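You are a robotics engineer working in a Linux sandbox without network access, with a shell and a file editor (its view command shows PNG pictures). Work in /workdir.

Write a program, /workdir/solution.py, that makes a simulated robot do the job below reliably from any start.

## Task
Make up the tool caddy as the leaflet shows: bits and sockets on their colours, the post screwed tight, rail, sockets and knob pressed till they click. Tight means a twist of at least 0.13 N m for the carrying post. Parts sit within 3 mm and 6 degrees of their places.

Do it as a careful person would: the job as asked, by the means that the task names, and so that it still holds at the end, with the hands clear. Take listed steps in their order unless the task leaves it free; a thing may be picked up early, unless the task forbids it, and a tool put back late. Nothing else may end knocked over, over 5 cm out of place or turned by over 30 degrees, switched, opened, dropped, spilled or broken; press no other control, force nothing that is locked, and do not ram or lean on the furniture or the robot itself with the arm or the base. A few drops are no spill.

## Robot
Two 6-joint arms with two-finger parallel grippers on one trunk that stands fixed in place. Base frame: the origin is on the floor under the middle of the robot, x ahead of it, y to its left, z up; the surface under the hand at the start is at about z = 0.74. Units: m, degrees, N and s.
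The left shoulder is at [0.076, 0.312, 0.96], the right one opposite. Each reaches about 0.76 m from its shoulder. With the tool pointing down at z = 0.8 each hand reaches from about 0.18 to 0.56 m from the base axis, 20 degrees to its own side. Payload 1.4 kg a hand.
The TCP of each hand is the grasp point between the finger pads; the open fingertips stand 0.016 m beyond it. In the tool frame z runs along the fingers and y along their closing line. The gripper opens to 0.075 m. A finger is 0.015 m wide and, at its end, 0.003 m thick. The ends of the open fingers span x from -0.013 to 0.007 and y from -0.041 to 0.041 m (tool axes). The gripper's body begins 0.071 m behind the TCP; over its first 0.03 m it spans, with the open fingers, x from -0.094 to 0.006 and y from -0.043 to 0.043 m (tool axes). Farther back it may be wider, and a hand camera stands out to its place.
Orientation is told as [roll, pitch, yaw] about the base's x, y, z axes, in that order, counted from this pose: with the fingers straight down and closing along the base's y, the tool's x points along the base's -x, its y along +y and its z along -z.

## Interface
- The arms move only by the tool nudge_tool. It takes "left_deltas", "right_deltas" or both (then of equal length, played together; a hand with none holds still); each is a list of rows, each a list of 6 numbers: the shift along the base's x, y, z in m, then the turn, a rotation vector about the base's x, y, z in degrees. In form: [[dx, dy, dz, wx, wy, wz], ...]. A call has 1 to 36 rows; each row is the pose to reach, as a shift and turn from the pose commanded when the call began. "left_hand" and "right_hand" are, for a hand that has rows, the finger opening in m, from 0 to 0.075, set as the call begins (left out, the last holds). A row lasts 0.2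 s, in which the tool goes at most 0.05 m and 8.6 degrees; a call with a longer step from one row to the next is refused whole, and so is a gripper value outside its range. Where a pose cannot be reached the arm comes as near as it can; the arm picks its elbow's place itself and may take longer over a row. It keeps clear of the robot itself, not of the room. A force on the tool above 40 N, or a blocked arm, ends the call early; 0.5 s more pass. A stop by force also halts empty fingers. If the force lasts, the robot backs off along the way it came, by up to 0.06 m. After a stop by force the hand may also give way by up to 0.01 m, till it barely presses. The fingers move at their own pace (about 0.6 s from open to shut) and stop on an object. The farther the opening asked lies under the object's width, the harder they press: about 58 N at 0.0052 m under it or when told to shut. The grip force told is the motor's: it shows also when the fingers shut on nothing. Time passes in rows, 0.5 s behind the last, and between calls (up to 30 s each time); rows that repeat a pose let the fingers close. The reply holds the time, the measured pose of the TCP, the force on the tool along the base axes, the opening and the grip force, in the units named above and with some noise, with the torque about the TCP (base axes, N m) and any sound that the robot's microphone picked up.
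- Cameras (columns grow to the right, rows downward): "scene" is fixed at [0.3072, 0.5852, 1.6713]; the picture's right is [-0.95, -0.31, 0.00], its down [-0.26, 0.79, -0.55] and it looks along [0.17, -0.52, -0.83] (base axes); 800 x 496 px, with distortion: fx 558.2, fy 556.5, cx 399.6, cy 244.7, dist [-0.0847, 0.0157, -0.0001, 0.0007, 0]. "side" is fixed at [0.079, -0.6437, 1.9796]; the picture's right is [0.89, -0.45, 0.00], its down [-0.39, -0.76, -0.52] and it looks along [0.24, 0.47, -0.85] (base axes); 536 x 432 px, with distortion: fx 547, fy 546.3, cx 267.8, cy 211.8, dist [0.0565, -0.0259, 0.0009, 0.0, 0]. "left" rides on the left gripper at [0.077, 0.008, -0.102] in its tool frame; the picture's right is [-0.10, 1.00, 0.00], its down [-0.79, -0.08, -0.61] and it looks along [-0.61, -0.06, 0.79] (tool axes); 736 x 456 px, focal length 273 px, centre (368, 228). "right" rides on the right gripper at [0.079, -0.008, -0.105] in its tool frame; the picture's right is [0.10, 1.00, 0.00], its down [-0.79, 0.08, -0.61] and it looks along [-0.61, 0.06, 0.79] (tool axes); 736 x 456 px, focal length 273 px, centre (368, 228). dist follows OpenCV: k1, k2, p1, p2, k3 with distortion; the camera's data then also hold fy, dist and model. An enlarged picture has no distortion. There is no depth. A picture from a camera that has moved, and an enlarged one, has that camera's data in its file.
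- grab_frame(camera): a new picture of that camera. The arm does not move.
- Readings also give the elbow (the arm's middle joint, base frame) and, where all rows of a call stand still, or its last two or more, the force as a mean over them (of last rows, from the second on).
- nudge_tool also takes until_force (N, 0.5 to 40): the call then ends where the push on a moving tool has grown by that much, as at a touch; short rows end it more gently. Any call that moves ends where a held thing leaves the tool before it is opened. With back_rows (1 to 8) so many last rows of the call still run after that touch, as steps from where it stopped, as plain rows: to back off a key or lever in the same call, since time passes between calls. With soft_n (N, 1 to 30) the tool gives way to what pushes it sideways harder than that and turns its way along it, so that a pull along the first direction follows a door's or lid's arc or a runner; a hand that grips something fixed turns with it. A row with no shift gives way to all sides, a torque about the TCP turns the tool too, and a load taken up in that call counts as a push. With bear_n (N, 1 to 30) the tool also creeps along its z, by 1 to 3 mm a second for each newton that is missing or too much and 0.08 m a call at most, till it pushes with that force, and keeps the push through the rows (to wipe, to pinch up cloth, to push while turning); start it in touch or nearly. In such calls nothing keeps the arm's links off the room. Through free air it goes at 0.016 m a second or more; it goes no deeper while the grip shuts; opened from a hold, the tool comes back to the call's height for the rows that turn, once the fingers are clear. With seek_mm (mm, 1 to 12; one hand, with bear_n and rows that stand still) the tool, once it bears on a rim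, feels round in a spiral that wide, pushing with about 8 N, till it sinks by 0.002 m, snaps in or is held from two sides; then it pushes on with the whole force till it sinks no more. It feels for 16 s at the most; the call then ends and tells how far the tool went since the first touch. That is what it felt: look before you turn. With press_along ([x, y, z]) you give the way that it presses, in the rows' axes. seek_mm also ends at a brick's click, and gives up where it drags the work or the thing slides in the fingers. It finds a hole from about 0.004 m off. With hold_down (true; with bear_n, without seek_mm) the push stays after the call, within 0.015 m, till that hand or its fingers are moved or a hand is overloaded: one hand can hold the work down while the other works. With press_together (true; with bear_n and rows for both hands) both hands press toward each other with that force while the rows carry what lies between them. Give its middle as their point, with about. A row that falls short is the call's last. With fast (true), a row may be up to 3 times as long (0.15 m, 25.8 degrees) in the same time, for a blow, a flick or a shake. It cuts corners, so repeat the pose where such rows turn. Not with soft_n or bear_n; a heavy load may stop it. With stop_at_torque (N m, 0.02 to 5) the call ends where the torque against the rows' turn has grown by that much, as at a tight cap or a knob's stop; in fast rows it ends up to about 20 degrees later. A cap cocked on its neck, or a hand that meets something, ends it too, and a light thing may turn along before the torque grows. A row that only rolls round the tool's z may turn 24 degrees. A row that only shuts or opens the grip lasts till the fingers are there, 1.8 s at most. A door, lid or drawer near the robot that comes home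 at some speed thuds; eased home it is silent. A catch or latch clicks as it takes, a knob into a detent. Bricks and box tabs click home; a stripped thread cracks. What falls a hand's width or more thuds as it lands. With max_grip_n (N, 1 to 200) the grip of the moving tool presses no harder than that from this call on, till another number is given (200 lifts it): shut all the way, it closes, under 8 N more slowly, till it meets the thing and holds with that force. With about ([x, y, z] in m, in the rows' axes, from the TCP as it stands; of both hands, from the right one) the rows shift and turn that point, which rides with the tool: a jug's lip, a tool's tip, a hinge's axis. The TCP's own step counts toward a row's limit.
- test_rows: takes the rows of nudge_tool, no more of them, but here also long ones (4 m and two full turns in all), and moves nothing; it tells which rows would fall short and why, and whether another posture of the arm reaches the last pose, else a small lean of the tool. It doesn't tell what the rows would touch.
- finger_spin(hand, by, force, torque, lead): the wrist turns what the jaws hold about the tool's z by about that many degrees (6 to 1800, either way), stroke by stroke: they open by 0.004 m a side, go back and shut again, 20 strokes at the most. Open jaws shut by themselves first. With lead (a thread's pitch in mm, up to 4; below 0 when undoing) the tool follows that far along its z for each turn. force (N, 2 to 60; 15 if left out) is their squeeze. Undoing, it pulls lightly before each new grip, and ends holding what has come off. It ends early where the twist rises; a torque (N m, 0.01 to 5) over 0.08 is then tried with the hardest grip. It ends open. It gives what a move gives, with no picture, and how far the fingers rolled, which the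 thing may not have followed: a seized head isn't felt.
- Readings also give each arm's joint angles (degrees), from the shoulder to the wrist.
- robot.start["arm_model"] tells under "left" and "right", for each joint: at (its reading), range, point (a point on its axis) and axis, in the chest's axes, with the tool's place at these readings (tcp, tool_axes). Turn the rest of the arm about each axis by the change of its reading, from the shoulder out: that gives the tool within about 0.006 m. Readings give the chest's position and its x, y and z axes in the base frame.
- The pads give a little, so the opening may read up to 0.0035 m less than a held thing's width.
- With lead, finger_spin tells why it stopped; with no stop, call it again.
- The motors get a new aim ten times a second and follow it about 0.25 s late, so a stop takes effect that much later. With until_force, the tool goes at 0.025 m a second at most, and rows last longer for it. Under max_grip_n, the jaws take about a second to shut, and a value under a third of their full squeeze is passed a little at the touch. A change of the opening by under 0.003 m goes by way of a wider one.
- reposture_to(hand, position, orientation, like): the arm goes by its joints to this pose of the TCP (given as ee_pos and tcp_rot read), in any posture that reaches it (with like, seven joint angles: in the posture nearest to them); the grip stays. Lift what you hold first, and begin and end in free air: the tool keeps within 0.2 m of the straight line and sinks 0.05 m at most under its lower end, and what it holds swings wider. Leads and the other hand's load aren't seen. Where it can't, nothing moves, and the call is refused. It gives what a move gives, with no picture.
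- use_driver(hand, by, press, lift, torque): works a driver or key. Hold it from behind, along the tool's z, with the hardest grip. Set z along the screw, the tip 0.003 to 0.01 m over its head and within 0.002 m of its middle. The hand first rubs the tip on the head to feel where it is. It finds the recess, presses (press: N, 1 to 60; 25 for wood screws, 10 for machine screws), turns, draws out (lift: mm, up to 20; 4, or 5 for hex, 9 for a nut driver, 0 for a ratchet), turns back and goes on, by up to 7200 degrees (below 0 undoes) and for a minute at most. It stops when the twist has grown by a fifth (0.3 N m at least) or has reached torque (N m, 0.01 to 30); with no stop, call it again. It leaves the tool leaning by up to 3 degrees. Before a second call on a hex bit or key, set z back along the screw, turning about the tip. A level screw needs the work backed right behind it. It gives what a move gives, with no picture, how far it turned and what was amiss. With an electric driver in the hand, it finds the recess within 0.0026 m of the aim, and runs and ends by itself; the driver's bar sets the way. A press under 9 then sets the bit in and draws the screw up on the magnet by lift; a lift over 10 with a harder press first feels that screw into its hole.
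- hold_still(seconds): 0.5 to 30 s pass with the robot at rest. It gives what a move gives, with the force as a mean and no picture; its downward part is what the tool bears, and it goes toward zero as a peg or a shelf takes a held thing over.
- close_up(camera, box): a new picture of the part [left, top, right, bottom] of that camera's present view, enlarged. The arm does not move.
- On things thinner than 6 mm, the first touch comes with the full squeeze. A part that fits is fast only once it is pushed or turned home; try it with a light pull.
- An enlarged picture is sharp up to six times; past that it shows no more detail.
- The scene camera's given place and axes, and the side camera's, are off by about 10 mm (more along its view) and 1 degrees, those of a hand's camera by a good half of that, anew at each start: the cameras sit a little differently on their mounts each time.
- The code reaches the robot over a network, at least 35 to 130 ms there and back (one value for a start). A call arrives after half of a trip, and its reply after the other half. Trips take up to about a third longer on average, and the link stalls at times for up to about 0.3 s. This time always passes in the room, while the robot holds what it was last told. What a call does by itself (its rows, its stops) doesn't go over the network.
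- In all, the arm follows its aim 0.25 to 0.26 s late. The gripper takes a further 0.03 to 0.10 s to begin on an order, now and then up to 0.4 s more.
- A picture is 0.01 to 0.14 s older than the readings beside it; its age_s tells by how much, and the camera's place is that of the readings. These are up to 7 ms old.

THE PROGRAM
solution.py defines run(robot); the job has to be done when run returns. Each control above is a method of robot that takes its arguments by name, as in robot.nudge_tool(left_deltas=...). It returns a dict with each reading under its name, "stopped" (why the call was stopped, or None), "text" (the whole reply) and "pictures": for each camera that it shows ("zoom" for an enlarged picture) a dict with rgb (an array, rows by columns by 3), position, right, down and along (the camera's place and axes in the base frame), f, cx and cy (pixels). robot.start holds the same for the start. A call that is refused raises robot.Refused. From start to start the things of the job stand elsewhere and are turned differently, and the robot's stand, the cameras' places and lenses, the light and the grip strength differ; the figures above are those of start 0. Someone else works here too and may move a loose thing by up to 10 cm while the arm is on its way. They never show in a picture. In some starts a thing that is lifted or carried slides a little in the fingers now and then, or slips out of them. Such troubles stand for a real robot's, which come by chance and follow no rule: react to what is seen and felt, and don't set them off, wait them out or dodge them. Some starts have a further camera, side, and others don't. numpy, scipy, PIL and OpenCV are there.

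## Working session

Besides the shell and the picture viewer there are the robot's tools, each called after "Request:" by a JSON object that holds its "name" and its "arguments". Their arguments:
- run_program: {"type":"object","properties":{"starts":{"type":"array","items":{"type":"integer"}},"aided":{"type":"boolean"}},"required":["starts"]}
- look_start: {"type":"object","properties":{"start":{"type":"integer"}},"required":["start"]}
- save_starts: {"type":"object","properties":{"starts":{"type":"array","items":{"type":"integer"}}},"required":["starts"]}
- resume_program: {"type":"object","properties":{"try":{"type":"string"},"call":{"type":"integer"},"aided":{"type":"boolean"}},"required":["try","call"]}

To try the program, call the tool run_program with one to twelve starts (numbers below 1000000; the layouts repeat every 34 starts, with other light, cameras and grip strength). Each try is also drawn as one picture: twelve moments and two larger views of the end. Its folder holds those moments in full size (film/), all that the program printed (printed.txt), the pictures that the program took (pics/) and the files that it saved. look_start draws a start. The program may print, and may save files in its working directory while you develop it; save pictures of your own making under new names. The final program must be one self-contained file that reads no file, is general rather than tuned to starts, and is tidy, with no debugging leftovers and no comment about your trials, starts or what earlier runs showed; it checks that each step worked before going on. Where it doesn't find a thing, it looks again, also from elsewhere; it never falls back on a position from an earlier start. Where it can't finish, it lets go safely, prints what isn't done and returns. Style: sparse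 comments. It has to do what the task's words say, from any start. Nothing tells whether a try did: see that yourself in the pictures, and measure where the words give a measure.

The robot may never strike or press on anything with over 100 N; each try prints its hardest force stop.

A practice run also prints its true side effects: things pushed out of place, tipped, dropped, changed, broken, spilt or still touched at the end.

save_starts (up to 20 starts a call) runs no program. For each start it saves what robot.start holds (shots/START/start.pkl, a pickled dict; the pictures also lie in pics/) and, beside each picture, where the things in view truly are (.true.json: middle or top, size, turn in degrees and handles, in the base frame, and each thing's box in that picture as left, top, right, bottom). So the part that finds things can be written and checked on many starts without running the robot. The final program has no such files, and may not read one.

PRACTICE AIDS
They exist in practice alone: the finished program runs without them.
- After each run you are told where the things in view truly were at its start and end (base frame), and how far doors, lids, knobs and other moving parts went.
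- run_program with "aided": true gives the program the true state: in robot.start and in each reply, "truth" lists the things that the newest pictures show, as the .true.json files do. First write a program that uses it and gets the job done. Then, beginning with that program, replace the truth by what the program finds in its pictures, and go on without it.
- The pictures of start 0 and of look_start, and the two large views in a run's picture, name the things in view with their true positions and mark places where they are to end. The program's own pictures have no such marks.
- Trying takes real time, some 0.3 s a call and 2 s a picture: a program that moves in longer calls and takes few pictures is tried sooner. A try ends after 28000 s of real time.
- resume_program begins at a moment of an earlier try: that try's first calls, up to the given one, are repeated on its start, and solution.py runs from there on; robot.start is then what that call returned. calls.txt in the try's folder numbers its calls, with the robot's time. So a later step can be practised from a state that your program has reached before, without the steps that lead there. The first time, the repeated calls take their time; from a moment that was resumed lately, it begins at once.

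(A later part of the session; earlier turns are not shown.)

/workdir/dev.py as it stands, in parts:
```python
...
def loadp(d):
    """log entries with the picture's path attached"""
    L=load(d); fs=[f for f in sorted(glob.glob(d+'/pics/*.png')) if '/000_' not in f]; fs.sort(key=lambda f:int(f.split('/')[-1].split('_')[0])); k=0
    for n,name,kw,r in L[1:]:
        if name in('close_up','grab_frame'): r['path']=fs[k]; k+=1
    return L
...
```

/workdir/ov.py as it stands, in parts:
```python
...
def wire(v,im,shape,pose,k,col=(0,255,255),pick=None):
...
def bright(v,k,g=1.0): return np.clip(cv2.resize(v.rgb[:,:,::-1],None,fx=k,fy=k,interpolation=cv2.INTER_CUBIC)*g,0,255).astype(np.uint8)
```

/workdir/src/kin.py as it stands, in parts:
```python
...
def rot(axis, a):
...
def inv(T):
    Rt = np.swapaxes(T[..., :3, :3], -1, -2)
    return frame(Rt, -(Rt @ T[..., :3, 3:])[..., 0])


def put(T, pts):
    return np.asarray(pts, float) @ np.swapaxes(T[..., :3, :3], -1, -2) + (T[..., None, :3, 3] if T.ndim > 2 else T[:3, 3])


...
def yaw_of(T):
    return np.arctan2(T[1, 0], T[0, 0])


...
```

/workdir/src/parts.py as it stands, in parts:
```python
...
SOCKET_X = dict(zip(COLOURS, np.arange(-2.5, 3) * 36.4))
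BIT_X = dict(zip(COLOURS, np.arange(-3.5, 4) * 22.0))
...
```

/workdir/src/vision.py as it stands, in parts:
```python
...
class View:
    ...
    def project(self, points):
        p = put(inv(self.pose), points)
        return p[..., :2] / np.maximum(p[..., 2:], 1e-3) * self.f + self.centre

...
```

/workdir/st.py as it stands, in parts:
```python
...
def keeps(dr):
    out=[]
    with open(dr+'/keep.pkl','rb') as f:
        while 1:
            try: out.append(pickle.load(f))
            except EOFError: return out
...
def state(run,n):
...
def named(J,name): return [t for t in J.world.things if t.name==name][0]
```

```bash
cd /workdir && grep -n "" runs/043_start164/dbg.txt | awk -F: '{ $1=""; print }' | awk '$1>=1020 && $1<=1130' | grep -v "settle\|tip" | cut -c1-140 | head -110; grep "hand=\|take" runs/043_start164/dbg.txt | grep "bit" | cut -c1-100
```

```text
 1020    grip 7.9 of 9.3 [-1.5 -0.  -0.  -0.1 -0.5 -0. ]
 1024    held first 0.72
 1024    held 0.79 169 [ 4.   0.8  1.4  0.3 -2.2 -0. ]
 1024    base first 0.83
 1024    base 0.86 204 [ 0.2 -0.7 -0.7 -0.2  0.3  0.1]
 1024    carrier 0.82 197 [ 0.3 -0.4  0.4  0.   0.  -0.1]
 1027    go [ 0.   0.  14.  -1.7] [-0.4 -0.4 15.  -0.2  0.1  0.1] 
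 1028    go [ 0.  0. 13. -2.] [-0.7 -1.1 15.  -0.2 -0.2 -0.2] 
 1029    go [ 1.  0. 13. -2.] [ 0.7 -0.5 15.   0.1 -0.1 -0.1] 
 1030    go [ 2.  0. 13. -2.] [ 0.7 -0.6 15.  -0.  -0.1 -0.2] 
 1031    go [ 3.  0. 13. -2.] [ 1.1 -1.  14.8 -0.2  0.2 -0.1] 
 1032    go [ 4.  0. 13. -2.] [ 1.2 -1.2 14.8  0.   0.3 -0.4] 
 1033    go [ 5.  0. 13. -2.] [ 2.1 -2.8 14.8 -0.3  0.3 -0.4] 
 1034    go [ 2.1 -2.8 27.   0. ] [ 0.9 -1.2 22.7  0.5  0.5 -0.2] 
 1035    go [ 0.   0.  14.  -1.7] [-1.4 -0.1 14.8  0.   0.3 -0.3] 
 1036    go [ 0.  0. 13. -2.] [ 0.4 -0.9 14.7 -0.3 -0.1 -0.1] 
 1037    go [-1.  0. 13. -2.] [ 0.6 -1.2 14.8 -0.5 -0.3  0. ] 
 1038    go [-2.  0. 13. -2.] [ 0.6 -1.2 14.9 -0.3 -0.4  0.4] 
 1039    go [-3.  0. 13. -2.] [-0.7 -1.4 14.7 -0.5 -0.6  0.1] 
 1040    go [-4.  0. 13. -2.] [-1.2 -1.1 14.9 -0.3 -0.7  0.2] 
 1041    go [-5.  0. 13. -2.] [-2.1 -1.9 14.8 -0.5 -0.8  0.3] 
 1042    go [-2.1 -1.9 27.   0. ] [-2.  -0.7 23.9  0.3 -0.3 -0.1] 
 1043    go [ 0.   0.  14.  -1.7] [-1.   0.4 14.7  0.1 -0.  -0. ] 
 1044    go [ 0.  0. 13. -2.] [-0.  -3.1 15.  -0.4 -0.1 -0.3] 
 1045    go [ 1.  0. 13. -2.] [ 0.8 -3.5 15.1 -0.4  0.1 -0. ] 
 1046    go [ 2.  0. 13. -2.] [ 1.5 -3.9 14.8 -0.7  0.  -0.2] 
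 1047    go [ 3.  0. 13. -2.] [ 2.3 -4.5 14.9 -0.7  0.  -0.3] 
 1048    go [ 2.3 -4.  27.   0. ] [ 2.  -2.8 23.8  0.2  0.2  0. ] 
 1049    go [ 0.   0.  14.  -1.7] [ 0.6  0.8 14.9 -0.   0.3 -0.1] 
 1050    go [ 0.  0. 13. -2.] [ 1.5 -2.  14.8 -0.4 -0.1 -0.1] 
 1051    go [-1.  0. 13. -2.] [ 1.4 -3.8 14.9 -0.9 -0.4  0.3] 
 1052    go [-2.  0. 13. -2.] [ 0.7 -3.6 14.8 -0.9 -0.4  0.3] 
 1053    go [-3.  0. 13. -2.] [ 0.5 -2.8 14.7 -0.7 -0.6  0.2] 
 1054    go [-4.  0. 13. -2.] [-0.5 -2.9 14.9 -0.8 -0.7  0.4] 
 1055    go [-5.  0. 13. -2.] [-1.1 -3.1 15.  -0.7 -0.9  0.2] 
 1056    go [-6.  0. 13. -2.] [-2.3 -3.  14.9 -0.8 -0.8  0.1] 
 1057    go [-2.3 -3.  27.   0. ] [-2.1 -2.  23.1  0.5 -0.1  0. ] 
 1057 TROUBLE black bit it does not go in
 1061    held first 0.69
 1061    held 0.69 174 [-0.6 -0.8  0.2  0.  -0.1 -0. ]
 1061    base 0.89 119 [-0.5 -0.3  0.  -0.   0.3 -0.1]
 1061    carrier 0.79 174 [-0.4  0.1 -0.   0.  -0.   0.3]
 1063    go [ 0.   0.  14.  -1.7] [ 1.1  0.  15.   0.  -0.3 -0.2] 
 1064    go [ 0.  0. 13. -2.] [ 2.2 -0.4 15.  -0.2 -0.4 -0.2] 
 1065    go [-1.  0. 13. -2.] [ 2.7 -0.5 15.  -0.1 -0.9 -0.2] 
 1066    go [-2.  0. 13. -2.] [ 2.7  0.4 15.1 -0.1 -1.  -0. ] 
 1067    go [-3.  0. 13. -2.] [ 2.7 -0.9 15.3 -0.1 -1.  -0.3] 
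 1068    go [-4.  0. 13. -2.] [ 2.5  0.4 15.   0.  -1.1 -0.1] 
 1069    go [-5.  0. 13. -2.] [ 1.8 -0.4 15.   0.  -1.3 -0.1] 
 1070    go [-6.  0. 13. -2.] [ 1.4 -0.9 15.  -0.1 -1.4 -0.2] 
 1071    go [ 1.4 -0.9 27.   0. ] [ 0.5 -0.7 23.6  0.2  0.3 -0.2] 
 1072    go [ 0.   0.  14.  -1.7] [ 1.  -0.9 15.3  0.1 -0.3 -0.1] 
 1073    go [ 0.  0. 13. -2.] [ 2.4 -0.8 15.2 -0.  -0.8 -0.1] 
 1074    go [ 2.4 -0.8 27.   0. ] [ 0.1 -1.4 23.  -0.1  0.4 -0.2] 
 1075    go [ 0.   0.  14.  -1.7] [ 0.3 -0.2 15.1 -0.  -0.2 -0.1] 
 1076    go [ 0.  0. 13. -2.] [ 1.5 -0.9 15.  -0.3 -0.6 -0.4] 
 1077    go [-1.  0. 13. -2.] [ 1.7 -1.2 14.9 -0.2 -0.7 -0.4] 
 1078    go [-2.  0. 13. -2.] [ 1.8 -0.5 15.  -0.1 -1.1 -0.3] 
 1079    go [-3.  0. 13. -2.] [ 1.7 -0.3 15.  -0.2 -1.  -0.2] 
 1080    go [-4.  0. 13. -2.] [ 1.1  0.  15.  -0.2 -1.  -0.2] 
 1081    go [-5.  0. 13. -2.] [ 0.6  0.8 15.2 -0.2 -1.2 -0.2] 
 1082    go [-6.  0. 13. -2.] [ 0.5 -0.2 15.  -0.1 -1.3 -0.3] 
 1083    go [ 0.5 -0.2 27.   0. ] [-3.4 -0.6 22.7 -0.2  0.6 -0.3] 
 1084    go [ 0.   0.  14.  -1.7] [-0.2  0.7 15.2 -0.2 -0.4 -0.2] 
 1085    go [ 0.  0. 13. -2.] [ 1.3 -0.2 15.   0.1 -0.7 -0.2] 
 1086    go [ 1.  0. 13. -2.] [ 2.3  0.8 15.1  0.  -0.7 -0. ] 
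 1087    go [ 2.  0. 13. -2.] [ 2.8  0.9 14.9  0.2 -0.7 -0.1] 
 1088    go [ 2.8  0.9 27.   0. ] [-0.3  0.9 23.   0.2  0.4 -0.2] 
 1088 TROUBLE black bit it does not go in
 1092    held first 0.73
 1092    held 0.73 172 [-0.   0.   0.   0.2  0.2 -0. ]
 1092    base 0.92 174 [-0.2  0.5 -0.9 -0.2  0.3  0.1]
 1092    carrier 0.85 115 [-0.1  0.3  0.3  0.   0.   0.1]
 1096    go [ 0.   0.  14.  -1.7] [-0.3 -1.  15.7  0.  -0.1 -0.1] 
 1097    go [ 0.  0. 13. -2.] [ 1.8 -4.2 15.9 -0.6 -0.5 -0.1] 
 1098    go [ 1.  0. 13. -2.] [ 2.5 -4.9 15.9 -0.8 -0.7  0.1] 
 1099    go [ 2.  0. 13. -2.] [ 3.3 -5.  15.8 -0.8 -0.6  0. ] 
 1100    go [ 3.3 -4.  27.   0. ] [ 2.6 -3.8 24.3  0.2 -0.3  0.1] 
 1101    go [ 0.   0.  14.  -1.7] [ 0.2 -0.3 15.7  0.1 -0.2  0.1] 
 1102    go [ 0.  0. 13. -2.] [ 1.2 -3.1 15.8 -0.7 -0.6  0.2] 
 1103    go [-1.  0. 13. -2.] [ 2.  -2.7 15.9 -0.8 -0.8  0.3] 
 1104    go [-2.  0. 13. -2.] [ 1.1 -3.1 15.8 -0.6 -0.8  0.2] 
 1105    go [-3.  0. 13. -2.] [ 0.2 -3.7 15.9 -1.  -1.   0.3] 
 1106    go [-4.  0. 13. -2.] [-0.5 -3.5 16.  -0.9 -1.1  0.3] 
 1107    go [-5.  0. 13. -2.] [-1.1 -3.6 16.  -0.9 -1.2  0.3] 
 1108    go [-6.  0. 13. -2.] [-2.1 -2.9 15.9 -0.7 -1.1  0.4] 
 1109    go [-2.1 -2.9 27.   0. ] [-1.5 -2.1 24.3  0.4 -0.1  0.2] 
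 1110    go [ 0.   0.  14.  -1.7] [ 0.3 -0.2 16.   0.1 -0.2  0.2] 
 1111    go [ 0.  0. 13. -2.] [ 1.7 -5.1 15.8 -1.  -0.6 -0.2] 
 1112    go [ 1.  0. 13. -2.] [ 2.4 -4.5 16.  -0.8 -0.5 -0. ] 
 1113    go [ 2.  0. 13. -2.] [ 3.9 -3.7 15.8 -0.7 -0.7  0.1] 
 1114    go [ 3.9 -3.7 27.   0. ] [ 3.7 -3.4 24.7  0.2 -0.3  0.1] 
 1115    go [ 0.   0.  14.  -1.7] [ 0.5 -0.3 16.  -0.  -0.3  0. ] 
 1116    go [ 0.  0. 13. -2.] [ 2.5 -4.1 15.9 -0.8 -0.7  0. ] 
 1117    go [-1.  0. 13. -2.] [ 0.7 -3.6 16.  -0.7 -0.7  0.2] 
 1118    go [-2.  0. 13. -2.] [ 0.3 -3.2 15.8 -0.7 -0.9  0.1] 
 1119    go [-3.  0. 13. -2.] [ 0.  -2.  15.9 -0.5 -0.9  0.1] 
 1120    go [-4.  0. 13. -2.] [-0.3 -2.7 16.  -0.6 -0.8  0.3] 
 1121    go [-5.  0. 13. -2.] [-1.3 -2.4 15.7 -0.6 -1.   0.3] 
 1122    go [-6.  0. 13. -2.] [-2.2 -2.7 15.6 -0.6 -1.1  0.1] 
 1123    go [-2.2 -2.7 27.   0. ] [-1.1 -1.3 24.8  0.5 -0.5  0.2] 
 1123 TROUBLE black bit it does not go in
 1127    held first 0.76
 1127    held 0.77 172 [-0.4  0.1  0.1  0.2  0.2  0. ]
 1127    base first 0.84
 1127    base 0.87 152 [-0.1 -1.  -0.4 -0.2  0.2  0.2]
 1127    carrier 0.86 130 [-0.1  0.3  0.1 -0.   0.   0.1]
 1129    go [ 0.   0.  14.  -1.7] [ 0.4  1.4 15.   0.1 -0.   0. ] 
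 1130    go [ 0.  0. 13. -2.] [ 1.6 -1.1 15.1 -0.5 -0.7  0.2] 
 835 take red bit left -0.9 final tilt 0 [0.44  0.155 0.744]
 866 take orange bit left -1.7 final tilt 8 [0.481 0.196 0.744]
 888 take yellow bit left -1.8 final tilt 8 [0.429 0.263 0.744]
 910 take green bit left -2.0 final tilt 16 [0.477 0.231 0.744]
 932 take blue bit left -2.2 final tilt 16 [0.484 0.16  0.744]
 956 take purple bit left -2.4 final tilt 23 [0.432 0.227 0.744]
 979 take white bit left -2.8 final tilt 30 [0.474 0.267 0.744]
1010 take black bit right -3.6 final tilt 42 [0.436 0.191 0.744]
1230 take black bit left -5.9 final tilt 36 [0.431 0.196 0.745]
1273 take black bit right -5.6 final tilt 42 [0.429 0.188 0.743]
```

```bash
cd /workdir && cat ev.py; cat src/debug.py; cat t24.py | head -50
```

```text
# python3 ev.py runs/NNN* : offsets of the things in the last truth from their seats (mm), aided runs
from dev import *
import sys,glob,json
from parts import *
SE={'bit holder':(0,HOLDER_Y,26),'pocket level':(LEVEL_X,POST_Y,27),'bit driver':(0,DRIVER_Y,29.5),'socket rail':(0,RAIL_Y,25.5)}
SE.update({c+' ringed bit':(x,HOLDER_Y,45) for c,x in BIT_X.items()}); SE.update({c+' ringed socket':(x,RAIL_Y,40) for c,x in SOCKET_X.items()})
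for dr in sys.argv[1:]:
    L=loadp(dr); T={}
    for e in L:
        for t in e[3].get('truth') or []: T[t['name']]=t
    b=T['caddy base']; R=rot(2,np.radians(b['yaw']))
    o=''
    for n,s in SE.items():
        if n in T:
            d=(R.T@(np.array(T[n]['centre'])-[*b['centre'][:2],0.74]))*1e3-s
            o+=' %s(%.1f %.1f %.1f)'%(n.split()[0][:3]+n.split()[-1][0],*d) if abs(d).max()<20 else ''
    print(dr[-12:],o)
import numpy as np, pickle, time
from kin import *
np.set_printoptions(precision=4, suppress=True, linewidth=170)
class LOG: file = None; robot = None; n0 = 0; job = None; looked = False
def log(*a):
    if LOG.file: print('%4d' % (LOG.robot.n + LOG.n0), *a, file=LOG.file, flush=True)
def sh(T): return (small(T) * np.repeat([1e3, 57.3], 3)).round(1)
def keep(tag, **kw):
    if LOG.file:
        with open('keep.pkl', 'ab') as f: pickle.dump((LOG.robot.n + LOG.n0, tag, kw), f)
def checkpoint(J, tag=''):
    if not LOG.file: return
    n = J.robot.n + LOG.n0
    S = dict(n=n, table=J.world.table, things=[{k: v for k, v in t.__dict__.items() if k in ('pose', 'fitted', 'handled', 'refuted', 'last', 'fast', 'origin')} for t in J.world.things],
             out=J.arms.index(J.out) if J.out else None, arms=[{k: v for k, v in a.__dict__.items() if k not in ('robot', 'reply', 'grasp')} for a in J.arms])
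    pickle.dump(S, open(f'ck_{n}.pkl', 'wb')); log('==', tag, 't=%.0f' % max(a.reply['clock'] for a in J.arms), 'cpu=%.0f' % time.process_time(), 'MB=%d' % (__import__('resource').getrusage(0).ru_maxrss / 1000))
class Rec:
    def __init__(s, robot):
        s._r = robot; s.start = robot.start; s.Refused = robot.Refused; s.n = 0; s._f = open('log.pkl', 'wb'); s._put('start', {}, robot.start)
        LOG.file = open('dbg.txt', 'w'); LOG.robot = s; s.truth = robot.start.get('truth')
    def _put(s, name, kw, r):
        d = {k: v for k, v in r.items() if k != 'pictures'}
        d['pictures'] = {c: {k: v for k, v in p.items() if k != 'rgb'} for c, p in r.get('pictures', {}).items()}
        pickle.dump((s.n, name, kw, d), s._f); s._f.flush()
    def __getattr__(s, name):
        def call(**kw):
            if LOG.looked and LOG.job: keep('state', poses=[t.pose for t in LOG.job.world.things], errors=[a.errors for a in LOG.job.arms], grasps=[a.grasp and (a.grasp.thing.name, a.grasp.hold) for a in LOG.job.arms])
            LOG.looked = name == 'close_up'
            r = getattr(s._r, name)(**kw); s.n += 1; s._put(name, kw, r); return r
        return call
from st import *
import collections
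S=collections.defaultdict(list)
for dr in sys.argv[1:]:
    K=keeps(dr); cur=None; o=''
    for n,tag,kw in K+[(0,'take',{})]:
        if tag in('goal','take') and cur:
            g=cur[1]; lands=sum(abs(k['stroke'][8]+1.7)<1e-6 for k in g); name=cur[0].split()[-1]
            ok=g and (g[-1]['click'] or g[-1]['at'][2]<7.6 and g[-1]['stroke'][8]<0)
            S[name].append((lands,len(g),ok,g[-1]['at'] if g else np.zeros(3))); cur=None
            if name=='socket': o+=' %d/%d%s(%.0f,%.0f)'%(lands,len(g),'' if ok else 'X',*g[-1]['at'][:2]) if g else ' -'
        if tag=='goal': cur=(kw['name'],[])
        if tag=='go' and cur: cur[1].append(kw)
    print(dr[-3:],o)
for k,v in S.items():
    ok=[x for x in v if x[2]]; print(k,len(v),'fail',len(v)-len(ok),'landings',np.bincount([x[0] for x in ok]),'at',np.mean([x[3] for x in ok],0).round(1),np.std([x[3] for x in ok],0).round(1))
```

```bash
cd /workdir && cat st.py; cat > t60.py <<'E'
# true error of the estimated offset (held part - seat) at the hover picture, in the part's/hand's axes, by colour
from st import *
from parts import *
import collections
S=collections.defaultdict(list)
for dr in sys.argv[1:]:
    L={e[0]:e for e in loadp(dr)}; K=keeps(dr); held=None
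    for i,(n,tag,kw) in enumerate(K):
        if tag=='held': held=kw
        if tag=='goal' and kw['name'].endswith(('bit','socket')):
            T={t['name']:t for t in L[n][3].get('truth') or []}; c,kind=kw['name'].split()
            a,b=T.get(c+' ringed '+kind),T.get('bit holder' if kind=='bit' else 'socket rail')
            if not a or not b: continue
            hold=inv(kw['seat'])@kw['goal']; part=kw['tool']@inv(held['hold'] if held['support']>.55 else held['prior'])
            mid=put(part,np.array([0,0,.025 if kind=='bit' else .014]))
            est=mid-kw['seat'][:3,3]
            yaw=yaw_of(kw['seat']); d=np.radians(b['yaw'])-yaw; yaw+= (d+np.pi/4)%(np.pi/2)-np.pi/4
            seat=np.array(b['centre'])+rot(2,yaw)@[(BIT_X if kind=='bit' else SOCKET_X)[c]*1e-3,0,0]
            tru=np.array(a['centre'])-seat
            y=kw['tool'][:3,1].copy(); y[2]=0; y/=np.linalg.norm(y); x=np.cross(y,[0,0,1])
            e=(tru-est)*1e3; lands=0; ok=False
            for m,t2,k2 in K[i+1:]:
                if t2 in('goal','take'): break
                if t2=='go': lands+=abs(k2['stroke'][8]+1.7)<1e-6; ok=k2['click'] or k2['at'][2]<7.6
            S[kw['name']].append((e@x,e@y,lands+(not ok),np.degrees(np.arccos(min(1,-kw['tool'][2,2]))),held['support'],dr[5:8]+dr[-3:],n))
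pickle.dump(dict(S),open('err.pkl','wb'))
for k,v in S.items():
    A=np.array([r[:5] for r in v]); print('%-14s n=%d mean %s std %s lands %.2f lean %.0f sup %.2f'%(k,len(A),A[:,:2].mean(0).round(2),A[:,:2].std(0).round(2),A[:,2].mean(),A[:,3].mean(),A[:,4].mean()))
for k,v in S.items():
    for r in v:
        if r[2]>=4: print(k,np.round(r[:5],1),r[5:])
E
python3 t60.py runs/036* runs/037* runs/043*; python3 -c "
from st import *
print(loadp('runs/043_start164')[1024][3]['truth'][:2])"
```

```text
# state at a picture
from ov import *
import pickle, world as wm
def keeps(dr):
    out=[]
    with open(dr+'/keep.pkl','rb') as f:
        while 1:
            try: out.append(pickle.load(f))
            except EOFError: return out
_c={}
def state(run,n):
    dr='runs/'+run
    if dr not in _c: _c.clear(); _c[dr]=loadp(dr),keeps(dr)
    L,K=_c[dr]; n=[e[0] for e in L[1:] if e[0]>=n and 'path' in e[3]][0]
    ck=max([f for f in glob.glob(dr+'/ck_*.pkl') if int(f.split('_')[-1][:-4])<=n],key=lambda f:int(f.split('_')[-1][:-4])); J=offjob(ck)
    S=[k for k in K if k[1]=='state' and k[0]<n][-1][2]
    for t,p in zip(J.world.things,S['poses']): t.pose=p
    for a,e in zip(J.arms,S['errors']): a.errors=e
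    here={k[1]:k[2] for k in K if k[0]==n}
    if 'take' in here: [t for t in J.world.things if t.name==here['take']['name']][0].pose=here['take']['pose']
    if 'held' in here: [t for t in J.world.things if t.name==here['held']['name']][0].held=True
    return J,getview(J,L,n),here
def named(J,name): return [t for t in J.world.things if t.name==name][0]
red socket     n=32 mean [-0.17 -0.04] std [0.88 0.62] lands 1.16 lean 21 sup 0.93
orange socket  n=33 mean [0.05 0.09] std [0.82 0.52] lands 1.58 lean 14 sup 0.92
yellow socket  n=31 mean [0.56 0.06] std [0.93 0.51] lands 1.45 lean 9 sup 0.85
red bit        n=28 mean [-0.62  0.01] std [1.11 0.4 ] lands 1.25 lean 6 sup 0.91
orange bit     n=28 mean [-0.12 -0.26] std [0.8  0.56] lands 1.00 lean 11 sup 0.92
yellow bit     n=28 mean [-0.31 -0.24] std [0.63 0.53] lands 1.00 lean 9 sup 0.93
green bit      n=29 mean [-0.72 -0.13] std [0.76 0.44] lands 1.00 lean 13 sup 0.92
blue bit       n=29 mean [-0.76 -0.32] std [0.76 0.47] lands 1.14 lean 14 sup 0.90
purple bit     n=28 mean [-0.53 -0.24] std [0.6  0.49] lands 1.04 lean 15 sup 0.89
white bit      n=28 mean [ 0.11 -0.16] std [0.82 0.68] lands 1.04 lean 15 sup 0.86
black bit      n=37 mean [-2.51  0.01] std [1.8  0.66] lands 1.95 lean 22 sup 0.77
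orange socket [-1.2  0.9  5.   0.3  0.9] ('036138', 381)
yellow socket [ 0.3 -0.   5.   0.5  0.9] ('036131', 494)
yellow socket [ 1.2 -0.3  4.   0.4  0. ] ('043157', 655)
red bit [1.1 0.7 4.  0.3 0.9] ('036135', 637)
blue bit [ 0.3 -0.3  5.  16.7  0.9] ('037152', 713)
black bit [-5.2 -1.3  5.  35.5  0.7] ('036138', 765)
black bit [-2.  -1.4  5.  30.1  0.8] ('037152', 871)
black bit [-3.6 -0.7  5.  31.8  0.7] ('037152', 906)
black bit [-1.6 -1.3  5.   7.4  0.6] ('043157', 1035)
black bit [-4.7  0.9  5.  35.7  0.8] ('043159', 714)
black bit [-6.6  0.1  5.  42.1  0.8] ('043164', 1024)
black bit [-5.8  0.9  5.  40.3  0.7] ('043164', 1061)
black bit [-4.9  0.5  5.  39.8  0.7] ('043164', 1092)
black bit [-5.3  0.7  4.  39.8  0.8] ('043164', 1127)
[{'name': 'caddy base', 'centre': [0.439, -0.119, 0.757], 'size': [0.25, 0.196, 0.034], 'yaw': -93.0, 'tilt': 0, 'foot_top_z': [0.74, 0.774]}, {'name': 'bit holder', 'centre': [0.376, -0.115, 0.766], 'size': [0.19, 0.024, 0.02], 'yaw': -93.0, 'tilt': 0, 'foot_top_z': [0.756, 0.776]}]
```

```bash
cd /workdir && sed -n 1,283p src/vision.py; cat ov.py
```

```text
import cv2
import numpy as np
from kin import *
from shapes import *
from parts import *
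from arm import *


def shade(rgb):
    """Colour as two chroma axes and a weakly weighted brightness."""
    rgb = np.asarray(rgb, np.float32) + 6
    total = np.linalg.norm(rgb, axis=-1)
    r, g, b = np.moveaxis(rgb, -1, 0) / total
    return np.stack([(2 * r - g - b) * 0.41, (g - b) * 0.71, 0.22 * np.log(total)], -1)


TABLE_TONE = (99, 95, 76)
SHADES = shade([paint[0] for paint in PAINT.values()])
RANGES = np.array([paint[1] for paint in PAINT.values()], np.float32)
FINGERS, PALM = [Shape(finger_solids(side)) for side in (1, -1)], Shape(palm_solids())


def likeness(rgb, colour):
    """How well each pixel of an array of rows passes for a paint, from 0 to 1."""
    h, s, v = np.moveaxis(cv2.cvtColor(rgb.astype(np.float32), cv2.COLOR_RGB2HSV), -1, 0)
    h0, h1, s0, s1, v0, v1 = RANGES[colour].T
    off_hue = abs((h - (h0 + h1) / 2 + 180) % 360 - 180) - (h1 - h0) / 2
    miss = (off_hue / (1.5 + 0.1 * (h1 - h0)), np.maximum(s0 - s, s - s1) / 0.05, np.maximum(v0 - v, v - v1) / 12)
    return np.exp(-0.5 * sum(np.maximum(m, 0) ** 2 for m in miss))


def balanced(image, gains):
    """Scale the colour channels, but leave burnt-out ones at the top."""
    levels = np.arange(256)[:, None]
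    table = np.maximum(levels * gains, 255 - 5 * (255 - levels) * np.maximum(gains, 1))
    return cv2.LUT(image, np.clip(table, 0, 255).round().astype(np.uint8)[:, None])


def neutral_gains(views):
    """Gains that take a camera's colour cast out of pictures of the whole table."""
    points = np.array([[(x, y, TABLE) for x in np.arange(0.24, 0.7, 0.007) for y in np.arange(-0.55, 0.55, 0.007)]])
    pixels = np.concatenate([view.sample(uv)[view.sees(uv)] for view in views for uv in [view.project(points)]])
    return np.exp(0.9 * (np.log(TABLE_TONE) - np.log(pixels + 2.0).mean(0)))


def hand_bodies(tool, opening):
    return [(finger, tool @ frame(None, (0, side * opening / 2, 0))) for finger, side in zip(FINGERS, (1, -1))] + [(PALM, tool)]


class View:
    """A hand camera's picture with the posture it was taken in."""

    def __init__(self, picture, arm):
        self.image = balanced(cv2.GaussianBlur(np.asarray(picture['rgb'], np.uint8), (0, 0), 0.7), arm.gains)
        self.f, self.centre = picture['f'], np.array([picture['cx'], picture['cy']])
        self.size = np.array(self.image.shape[1::-1])
        self.arm, self.opening = arm, arm.opening
        self.q = solve(arm.hand, camera_pose(picture) @ inv(arm.mount), 0)[0]
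        self.place()
        self.clear = np.ones(self.image.shape[:2], np.uint8)
        for shape, pose in self.own:
            for points in shape.solids:
                points = put(inv(self.pose) @ pose, points)
                if points[:, 2].min() > 0.005:
                    cv2.fillConvexPoly(self.clear, cv2.convexHull(self.project(put(self.pose, points)).astype(np.int32)), 0)
        self.clear = cv2.erode(self.clear, np.ones((9, 9), np.uint8))
        self.blobs = {}

    def place(self):
        self.pose, self.tool = self.arm.camera(self.q), self.arm.true(self.q)
        self.own = hand_bodies(self.tool, self.opening)

    @property
    def eye(self):
        return self.pose[:3, 3]

    def project(self, points):
        p = put(inv(self.pose), points)
        return p[..., :2] / np.maximum(p[..., 2:], 1e-3) * self.f + self.centre

    def rays(self, uv):
        d = np.concatenate([(uv - self.centre) / self.f, np.ones(uv.shape[:-1] + (1,))], -1)
        return d / np.linalg.norm(d, axis=-1, keepdims=True) @ self.pose[:3, :3].T

    def ground(self, uv, z):
        d = self.rays(np.asarray(uv, float))
        return self.eye + d * ((z - self.eye[2]) / np.minimum(d[..., 2], -1e-3))[..., None]

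    def shows(self, uv, margin=3):
        return ((uv > margin) & (uv < self.size - margin)).all(-1)

    def sample(self, uv, image=None):
        grid = np.clip(uv - 0.5, -9, 2000).astype(np.float32)
        parts = [cv2.remap(self.image if image is None else image, part[..., 0], part[..., 1], cv2.INTER_LINEAR,
                           borderMode=cv2.BORDER_REPLICATE) for part in np.array_split(grid, len(grid) // 30000 + 1)]
        return np.concatenate(parts).astype(np.float32)

    def sees(self, uv):
        return self.shows(uv) & (self.sample(uv, self.clear) > 0)

    def spots(self, colour):
        """The middles of the patches of one paint."""
        if colour not in self.blobs:
            mask = (likeness(self.image[::2, ::2], colour) > 0.6) & (self.clear[::2, ::2] > 0)
            _, _, stats, middles = cv2.connectedComponentsWithStats(mask.astype(np.uint8))
            order = 1 + np.argsort(-stats[1:, 4])[:12]
            self.blobs[colour] = 2 * middles[order[stats[order, 4] >= 4]] + 0.5
        return self.blobs[colour]

    def cast(self, bodies, rays):
        depth, colour = np.full(len(rays), np.inf), np.full(len(rays), -1)
        for shape, pose in bodies:
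            d, c = shape.cast(put(inv(pose), self.eye), rays @ pose[:3, :3])
            colour = np.where(d < depth, c, colour)
            depth = np.minimum(d, depth)
        return depth, colour


def outline(view, shape, pose, others, count):
    """Points on the edges of a body that the view should show, with the colours on their two sides."""
    front = shape.planes[:, :3] @ put(inv(pose), view.eye) + shape.planes[:, 3] > 0
    a, b = front[shape.faces[:, 0]], front[shape.faces[:, 1]]
    edges = np.flatnonzero(((a != b) | (a & b & shape.sharp)) & (shape.trust[shape.owner] > 0))
    ends = shape.ends[edges]
    length = np.cumsum(np.linalg.norm(ends[:, 1] - ends[:, 0], axis=1))
    at = (np.arange(6 * count) + 0.5) / (6 * count) * length[-1]
    k = np.searchsorted(length, at)
    way = ends[k, 1] - ends[k, 0]
    way /= np.linalg.norm(way, axis=1)[:, None]
    local = ends[k, 1] - way * (length[k] - at)[:, None]
    points = put(pose, local)
    uv = view.project(points)
    tangent = view.project(put(pose, local + 1e-4 * way)) - uv
    reach = np.linalg.norm(points - view.eye, axis=1)
    scale = view.f / np.maximum(put(inv(view.pose), points)[:, 2], 0.02)
    stretch = np.linalg.norm(tangent, axis=1) + 1e-9
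    keep = np.flatnonzero(view.shows(uv, 4) & (stretch > 0.3e-4 * scale))
    keep = keep[np.linspace(0, len(keep) - 1, min(len(keep), 2 * count)).astype(int)]
    normal = (tangent[:, ::-1] * [1, -1] / stretch[:, None])[keep]
    local, uv, reach, scale, edge = local[keep], uv[keep], reach[keep], scale[keep], edges[k[keep]]
    step = normal * (0.45 * MM * scale)[:, None]
    rays = view.rays(np.concatenate([uv, uv - step, uv + step]))
    depth, colour = (v.reshape(3, -1) for v in view.cast([(shape, pose)], rays))
    hidden = view.cast(list(others) + view.own, rays)[0].reshape(3, -1)
    crease = (a & b)[edge] & (colour[1] == STEEL)
    border = (colour[1] != colour[2]) & ((colour[1:] != MIXED).all(0) | (colour[1:] < 0).any(0))
    seen = (depth[0] > reach - 2.5 * MM) & (hidden.min(0) > reach - 1.5 * MM) & (border | crease)
    trust = shape.trust[shape.owner[edge]] * np.where(colour[1] == colour[2], 0.5, 1)
    return local[seen], uv[seen], normal[seen], scale[seen], colour[1:, seen].T, trust[seen]


def edge_peaks(view, uv, normal, reach, sides):
    """The five likeliest edges across each outline point: offsets in pixels and merits."""
    n = int(np.clip(reach.max(), 4, 60))
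    step = np.maximum(reach / n, 0.7)[:, None]
    s = np.arange(-n - 3, n + 4) * step
    line = uv[:, None] + s[..., None] * normal[:, None]
    side = normal[:, None, ::-1] * [1.5, -1.5]
    rgb = (view.sample(line) + view.sample(line + side) + view.sample(line - side)) / 3
    change = rgb[:, 2:] - rgb[:, :-2]
    chroma = change - change.mean(-1, keepdims=True)
    slope = np.sqrt((change ** 2).mean(-1) + 3 * (chroma ** 2).mean(-1))
    before, here, after = slope[:, 1:-3], slope[:, 2:-2], slope[:, 3:-1]
    tone = shade(rgb)
    agree = np.zeros(here.shape)
    for k, sign in ((0, 1), (1, -1)):
        known = (sides[:, k] >= 0) & (sides[:, k] < STEEL)
        miss = np.linalg.norm(tone - SHADES[sides[:, k]][:, None], axis=-1)
        agree += known[:, None] * sign * (miss[:, 6:] - miss[:, :-6])
    contrast = here / (rgb[:, 3:-3].mean(-1) + 40)
    merit = (here >= before) & (here > after) & (abs(s[:, 3:-3]) <= np.maximum(reach, 3)[:, None])
    merit = merit * contrast ** 2 / (contrast ** 2 + 0.07 ** 2) * (0.6 + 0.4 * np.tanh(agree / 0.1) - 0.15 * (agree < -0.03))
    offset = s[:, 3:-3] + step * 0.5 * (before - after) / np.minimum(before - 2 * here + after, -1e-6)
    best = np.argsort(-merit, axis=1)[:, :5]
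    return np.take_along_axis(offset, best, 1), np.take_along_axis(merit, best, 1)


def measure(views, shape, pose, pivot, spread, others, count):
    """Edge evidence from all views, linear in a shift and turn of the body about its pivot."""
    found = []
    for view in views:
        local, uv, normal, scale, sides, trust = outline(view, shape, pose, others, count)
        if len(uv) < 4:
            continue
        moved = put(pose @ pivot @ NUDGES @ inv(pivot), local)
        J = ((view.project(moved) - uv) * normal).sum(-1).T / 1e-5
        slop = (0.22 if len(views) == 1 else 0.6) * MM * scale
        reach = 2.5 * np.linalg.norm(J * spread, axis=1) + 2 * slop + 1
        offset, merit = edge_peaks(view, uv, normal, reach, sides)
        found.append((J, offset, merit, trust, np.hypot(slop, 0.5 if len(views) == 1 else 0.9)))
    return [np.concatenate(part) for part in zip(*found)]


NUDGES = np.array([twist(v) for v in np.eye(6) * 1e-5])
DRAWS = np.random.default_rng(0).normal(size=(24, 6))
DRAWS[0] = 0


def settle_pose(evidence, spread, drift, starts, doubt, share):
    """From several starts, the shift that puts most outline points on edges; also its weight and support."""
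    J, offset, merit, trust, noise = evidence
    steps, swing = DRAWS[:starts] * doubt, np.linalg.norm(J * doubt, axis=1)
    products = (J[:, :, None] * J[:, None]).reshape(len(J), 36)
    for heat in (0.7, 0.5, 0.35, 0.25, 0.16, 0.1, 0.05, 0, 0):
        width = np.hypot(noise, heat * swing)
        miss = offset.T[:, None] - steps @ J.T
        appeal = merit.T[:, None] / (1 + (miss / width) ** 2) ** 2
        total = appeal.sum(0)
        w = total / (total + 0.3) * trust / width ** 2 * share
        weight = (w @ products).reshape(-1, 6, 6)
        pull = (w * (appeal * miss).sum(0) / (total + 1e-9)) @ J - (drift + steps) / spread ** 2
        steps = steps + np.linalg.solve(weight + np.diag(spread ** -2.0), pull[..., None])[..., 0]
    near = np.minimum(merit.T[:, None] / 0.4, 1) / (1 + ((offset.T[:, None] - steps @ J.T) / (1.8 * noise)) ** 4)
    support = near.max(0) @ trust / trust.sum()
    best = (support - 0.004 * (((drift + steps) / spread) ** 2).sum(1)).argmax()
    return steps[best], weight[best], support[best]


class Fit:
    def __init__(self, pose, support=0.0, count=0, weight=np.zeros((6, 6))):
        self.pose, self.support, self.count, self.weight = pose, support, count, weight


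def fit(views, shape, pose, spread, others=(), pivot=None, count=140):
    """Fit a body's pose to the edges in the views; spread is the doubt in mm and degrees along its own axes."""
    spread = np.maximum(spread, 0.01) * np.array([MM] * 3 + [np.pi / 180] * 3)
    pivot = frame(None, shape.middle if pivot is None else pivot)
    drift = np.zeros(6)
    for part, starts, points in ((1.0, 24, count * 2 // 3), (0.4, 12, count * 2 // 3), (0.08, 1, count)):
        evidence = measure(views, shape, pose, pivot, spread * part, others, points)
        if not evidence or len(evidence[0]) < 12:
            return Fit(pose)
        share = min(1.0, 80 * len(views) / len(evidence[0]))
        step, weight, support = settle_pose(evidence, spread, drift, starts, spread * part, share)
        drift += step
        pose = pose @ pivot @ twist(step) @ inv(pivot)
    return Fit(pose, support, len(evidence[0]), weight)


def colour_score(views, shape, poses):
    """For each pose, how well the body's paints agree with the views."""
    points, normals, colours = shape.patches()
    world, facing = put(poses, points), normals @ np.swapaxes(poses[:, :3, :3], 1, 2)
    hits, seen = np.zeros((2,) + world.shape[:2], np.float32)
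    for view in views:
        k = np.flatnonzero(view.shows(view.project(put(poses, shape.middle[None])[:, 0]), -300 * shape.radius / 0.1))
        if len(k):
            uv, to_eye = view.project(world[k]), view.eye - world[k]
            slant = (facing[k] * to_eye).sum(-1) / np.linalg.norm(to_eye, axis=-1)
            weight = view.sees(uv) * np.clip(2.5 * slant - 0.4, 0, 1)
            hits[k] += weight * likeness(view.sample(uv), colours)
            seen[k] += weight
    groups = (colours[:, None] == np.unique(colours)).astype(np.float32)
    hits, seen = hits @ groups, seen @ groups
    return np.exp(np.log((hits + 0.3) / (seen + 1) + 0.05).mean(1)) - 0.05


def edge_score(views, profile, poses):
    """For each pose of a turned body, how well its flanks lie on edges."""
    heights, radii = np.array(profile).T * MM
    hits, seen = np.zeros((2, len(poses)), np.float32)
    for view in views:
        k = np.flatnonzero(view.shows(view.project(poses[:, :3, 3] + poses[:, :3, 2] * heights.mean()), -10))
        if not len(k):
            continue
        tone = np.log(view.image.astype(np.float32) + 25)
        gx, gy = (cv2.Sobel(tone, cv2.CV_32F, *d) / 8 for d in ((1, 0), (0, 1)))
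        field = np.dstack([(gx * gx - gy * gy).sum(-1), 2 * (gx * gy).sum(-1)])
        field = cv2.GaussianBlur(field / (np.linalg.norm(field, axis=-1, keepdims=True) + 6e-4), (0, 0), view.f / 220)
        axis, foot = poses[k, :3, 2], poses[k, :3, 3]
        across = np.cross(axis, view.eye - foot)
        slant = np.linalg.norm(across, axis=1)
        across /= slant[:, None]
        worth = np.clip(4 * slant / np.linalg.norm(view.eye - foot, axis=1) - 1, 0, 1)[:, None]
        flanks = []
        for side in (1, -1):
            uv = view.project(foot[:, None] + axis[:, None] * heights[:, None] + side * across[:, None] * radii[:, None])
            angle = 2 * np.arctan2(*(uv[:, -1] - uv[:, 0]).T[::-1])[:, None]
            f, weight = view.sample(uv, field), view.sees(uv) * worth
            flanks.append((weight * np.clip(-f[..., 0] * np.cos(angle) - f[..., 1] * np.sin(angle), 0, 0.5)).sum(1))
            seen[k] += weight.sum(1)
        hits[k] += 4 * np.sqrt(flanks[0] * flanks[1])
    return hits / (seen + 1.5 * len(heights))
from off import *
from ck import *
def offjob(ckp):
    r=Fake(); r.start=None; return restore(r,ckp)
def getview(J,L,n):
    for m,name,kw,rep in L[1:]:
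        if m==n: break
        if 'left_opening' in rep:
            for a in J.arms: a.note(rep)
    a=J.arms[kw['camera']=='right']; p=pic(rep['path']); p.update(list(rep['pictures'].values())[0]); v=View(p,a); v.rgb=p['rgb']; return v
def draw(v,items,box=None,k=3):
    im=cv2.resize(v.rgb[:,:,::-1],None,fx=k,fy=k,interpolation=cv2.INTER_CUBIC)
    for i,(s,p) in enumerate(items):
        for u,w in outline(v,s,p,items[:i]+items[i+1:],300)[1]: cv2.circle(im,(int((u*k-.5)*8),int((w*k-.5)*8)),8,[(0,255,0),(0,255,255),(255,255,255),(255,0,255)][i%4],-1,cv2.LINE_AA,3)
    return im if box is None else im[box[1]*k:box[3]*k,box[0]*k:box[2]*k]
def wire(v,im,shape,pose,k,col=(0,255,255),pick=None):
    front=shape.planes[:,:3]@put(inv(pose),v.eye)+shape.planes[:,3]>0
    for e,f,o,s in zip(shape.ends,shape.faces,shape.owner,shape.sharp):
        a,b=front[f]
        if (pick is None or pick(o)) and (a!=b or (a and b and s)):
            P=put(pose,e)
            if put(inv(v.pose),P)[:,2].min()<.02: continue
            uv=((v.project(P)*k-.5)*8).astype(int); cv2.line(im,tuple(uv[0].tolist()),tuple(uv[1].tolist()),col,1,cv2.LINE_AA,3)
    return im
def bright(v,k,g=1.0): return np.clip(cv2.resize(v.rgb[:,:,::-1],None,fx=k,fy=k,interpolation=cv2.INTER_CUBIC)*g,0,255).astype(np.uint8)
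```

```bash
cd /workdir && cat > t61.py <<'E'
from st import *
ims=[]
for run,n in (('043_start164',1024),('043_start159',714),('043_start157',1035)):
    J,v,h=state(run,n); p=named(J,h['held']['name'])
    c=v.project(put(v.tool@inv(h['held']['prior']),np.array([[0,0,.025]])))[0].astype(int); k=4
    box=(slice(max(c[1]-65,0)*k,(c[1]+65)*k),slice((c[0]-60)*k,(c[0]+60)*k))
    a=bright(v,k,1.8); b=a.copy(); wire(v,b,p.shape,v.tool@inv(h['held']['prior']),k,(0,255,0)); d=a.copy(); wire(v,d,p.shape,v.tool@inv(h['held']['hold']),k,(0,255,255))
    ims.append(cv2.resize(np.hstack([a[box],b[box],d[box]]),(1200,430)))
cv2.imwrite('o.png',np.vstack(ims))
E
python3 t61.py
```

```text
(no output)
```

View /workdir/o.png

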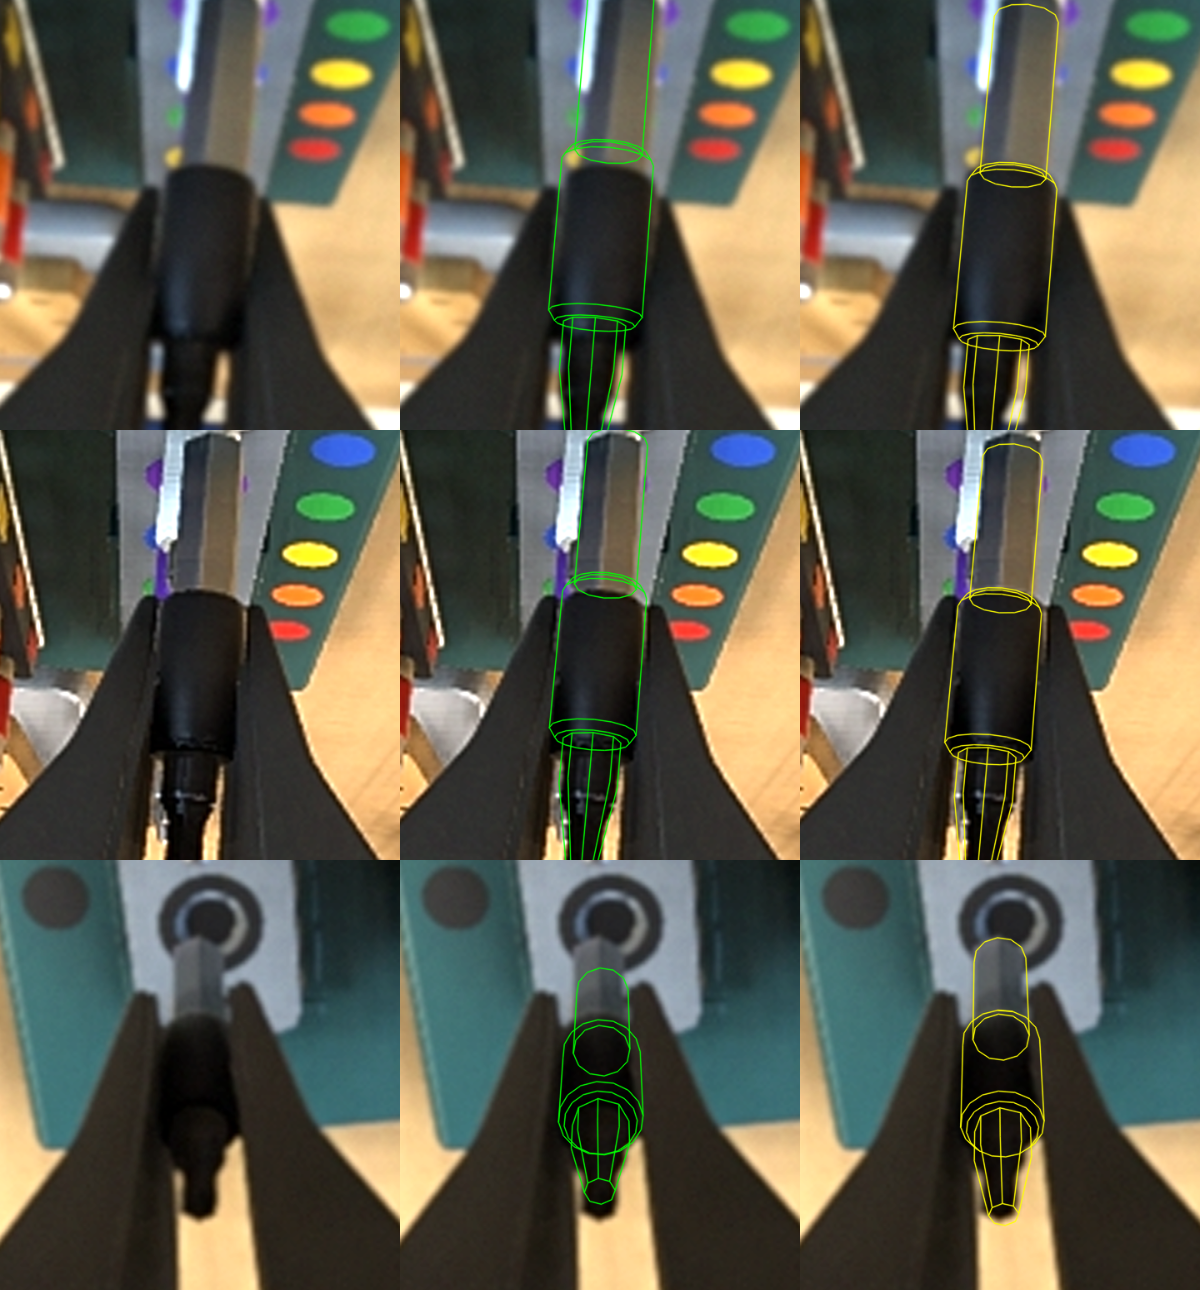

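```bash
cd /workdir && cat > t62.py <<'E'
from st import *
from parts import *
import collections
S=collections.defaultdict(list)
CAM=np.array([.078,0,-.103])
for dr in sys.argv[1:]:
    L={e[0]:e for e in loadp(dr)}; K=keeps(dr); held=None; first=0
    for i,(n,tag,kw) in enumerate(K):
        if tag=='take': first=0
        if tag=='held': held=kw; first+=1
        if tag=='goal' and first==1 and kw['name'].endswith(('bit','socket')):
            T={t['name']:t for t in L[n][3].get('truth') or []}; c,kind=kw['name'].split()
            a,b=T.get(c+' ringed '+kind),T.get('bit holder' if kind=='bit' else 'socket rail')
            if not a or not b or held['support']<.55: continue
            M=np.array([0,0,.025 if kind=='bit' else .014])
            yaw=yaw_of(kw['seat']); d=np.radians(b['yaw'])-yaw; yaw+= (d+np.pi/4)%(np.pi/2)-np.pi/4
            seat=np.array(b['centre'])+rot(2,yaw)@[(BIT_X if kind=='bit' else SOCKET_X)[c]*1e-3,0,0]
            tru=np.array(a['centre'])-seat
            y=kw['tool'][:3,1].copy(); y[2]=0; y/=np.linalg.norm(y); x=np.cross(y,[0,0,1])
            p,f=put(inv(held['prior']),M),put(inv(held['hold']),M); ray=(f-CAM)/np.linalg.norm(f-CAM)
            if np.linalg.norm(p-f)>.008: continue
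            g=f+ray*((p-f)@ray)
            S[kind if c!='black' else 'black'].append([(tru-(put(kw['tool'],m)-kw['seat'][:3,3]))@x*1e3 for m in (p,f,g,(f+g)/2)]+[np.degrees(np.arccos(min(1,-kw['tool'][2,2])))*np.sign(kw['tool'][:3,2]@x),(f-p)@ray*1e3])
for k,v in S.items():
    A=np.array(v)
    for lo,hi in ((-30,5),(5,20),(20,33),(33,60)):
        B=A[(A[:,4]>=lo)&(A[:,4]<hi)]
        if len(B): print(k,lo,hi,len(B),'prior/fit/ray/half mean',B[:,:4].mean(0).round(2),'std',B[:,:4].std(0).round(2),'depth change',B[:,5].mean().round(2),B[:,5].std().round(2))
E
python3 t62.py runs/03[2-7]* runs/043*
```

```text
Traceback (most recent call last):
  File "/workdir/t62.py", line 7, in <module>
    L={e[0]:e for e in loadp(dr)}; K=keeps(dr); held=None; first=0
                       ~~~~~^^^^
  File "/workdir/dev.py", line 47, in loadp
    L=load(d); fs=[f for f in sorted(glob.glob(d+'/pics/*.png')) if '/000_' not in f]; fs.sort(key=lambda f:int(f.split('/')[-1].split('_')[0])); k=0
  File "/workdir/dev.py", line 19, in load
    with open(d+'/log.pkl','rb') as f:
         ~~~~^^^^^^^^^^^^^^^^^^^
FileNotFoundError: [Errno 2] No such file or directory: 'runs/034_start124/log.pkl'
```

```bash
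cd /workdir && python3 t62.py runs/03[67]* runs/043*
```

```text
socket -30 5 54 prior/fit/ray/half mean [0.04 0.25 0.26 0.26] std [0.94 0.73 0.86 0.77] depth change -0.02 0.81
socket 5 20 6 prior/fit/ray/half mean [ 0.17 -0.    0.4   0.2 ] std [0.71 0.57 0.95 0.7 ] depth change 0.57 1.0
socket 20 33 14 prior/fit/ray/half mean [-0.33 -0.29 -0.15 -0.22] std [0.82 0.8  1.19 0.93] depth change 0.17 0.93
socket 33 60 19 prior/fit/ray/half mean [1.25 0.25 1.28 0.76] std [2.03 1.36 2.07 1.65] depth change 1.05 1.22
bit -30 5 91 prior/fit/ray/half mean [-0.19 -0.35 -0.36 -0.36] std [0.93 0.76 0.81 0.75] depth change -0.03 0.93
bit 5 20 66 prior/fit/ray/half mean [-0.14 -0.57 -0.37 -0.47] std [0.88 0.86 0.85 0.84] depth change 0.28 0.4
bit 20 33 30 prior/fit/ray/half mean [ 0.32 -0.39  0.06 -0.16] std [1.12 1.02 1.18 1.05] depth change 0.53 0.8
bit 33 60 10 prior/fit/ray/half mean [ 0.24 -0.18 -0.06 -0.12] std [0.9  0.87 0.94 0.83] depth change 0.13 0.75
black -30 5 12 prior/fit/ray/half mean [-0.64 -1.56 -1.09 -1.33] std [0.86 0.68 0.68 0.65] depth change 0.85 0.67
black 5 20 2 prior/fit/ray/half mean [-0.61 -2.09 -1.11 -1.6 ] std [1.09 0.22 0.97 0.59] depth change 1.28 0.97
black 20 33 7 prior/fit/ray/half mean [-0.37 -1.91 -0.93 -1.42] std [0.84 1.57 1.27 1.34] depth change 1.13 1.13
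black 33 60 8 prior/fit/ray/half mean [-0.44 -2.87 -1.18 -2.02] std [2.55 2.29 2.22 2.19] depth change 1.8 1.16
```

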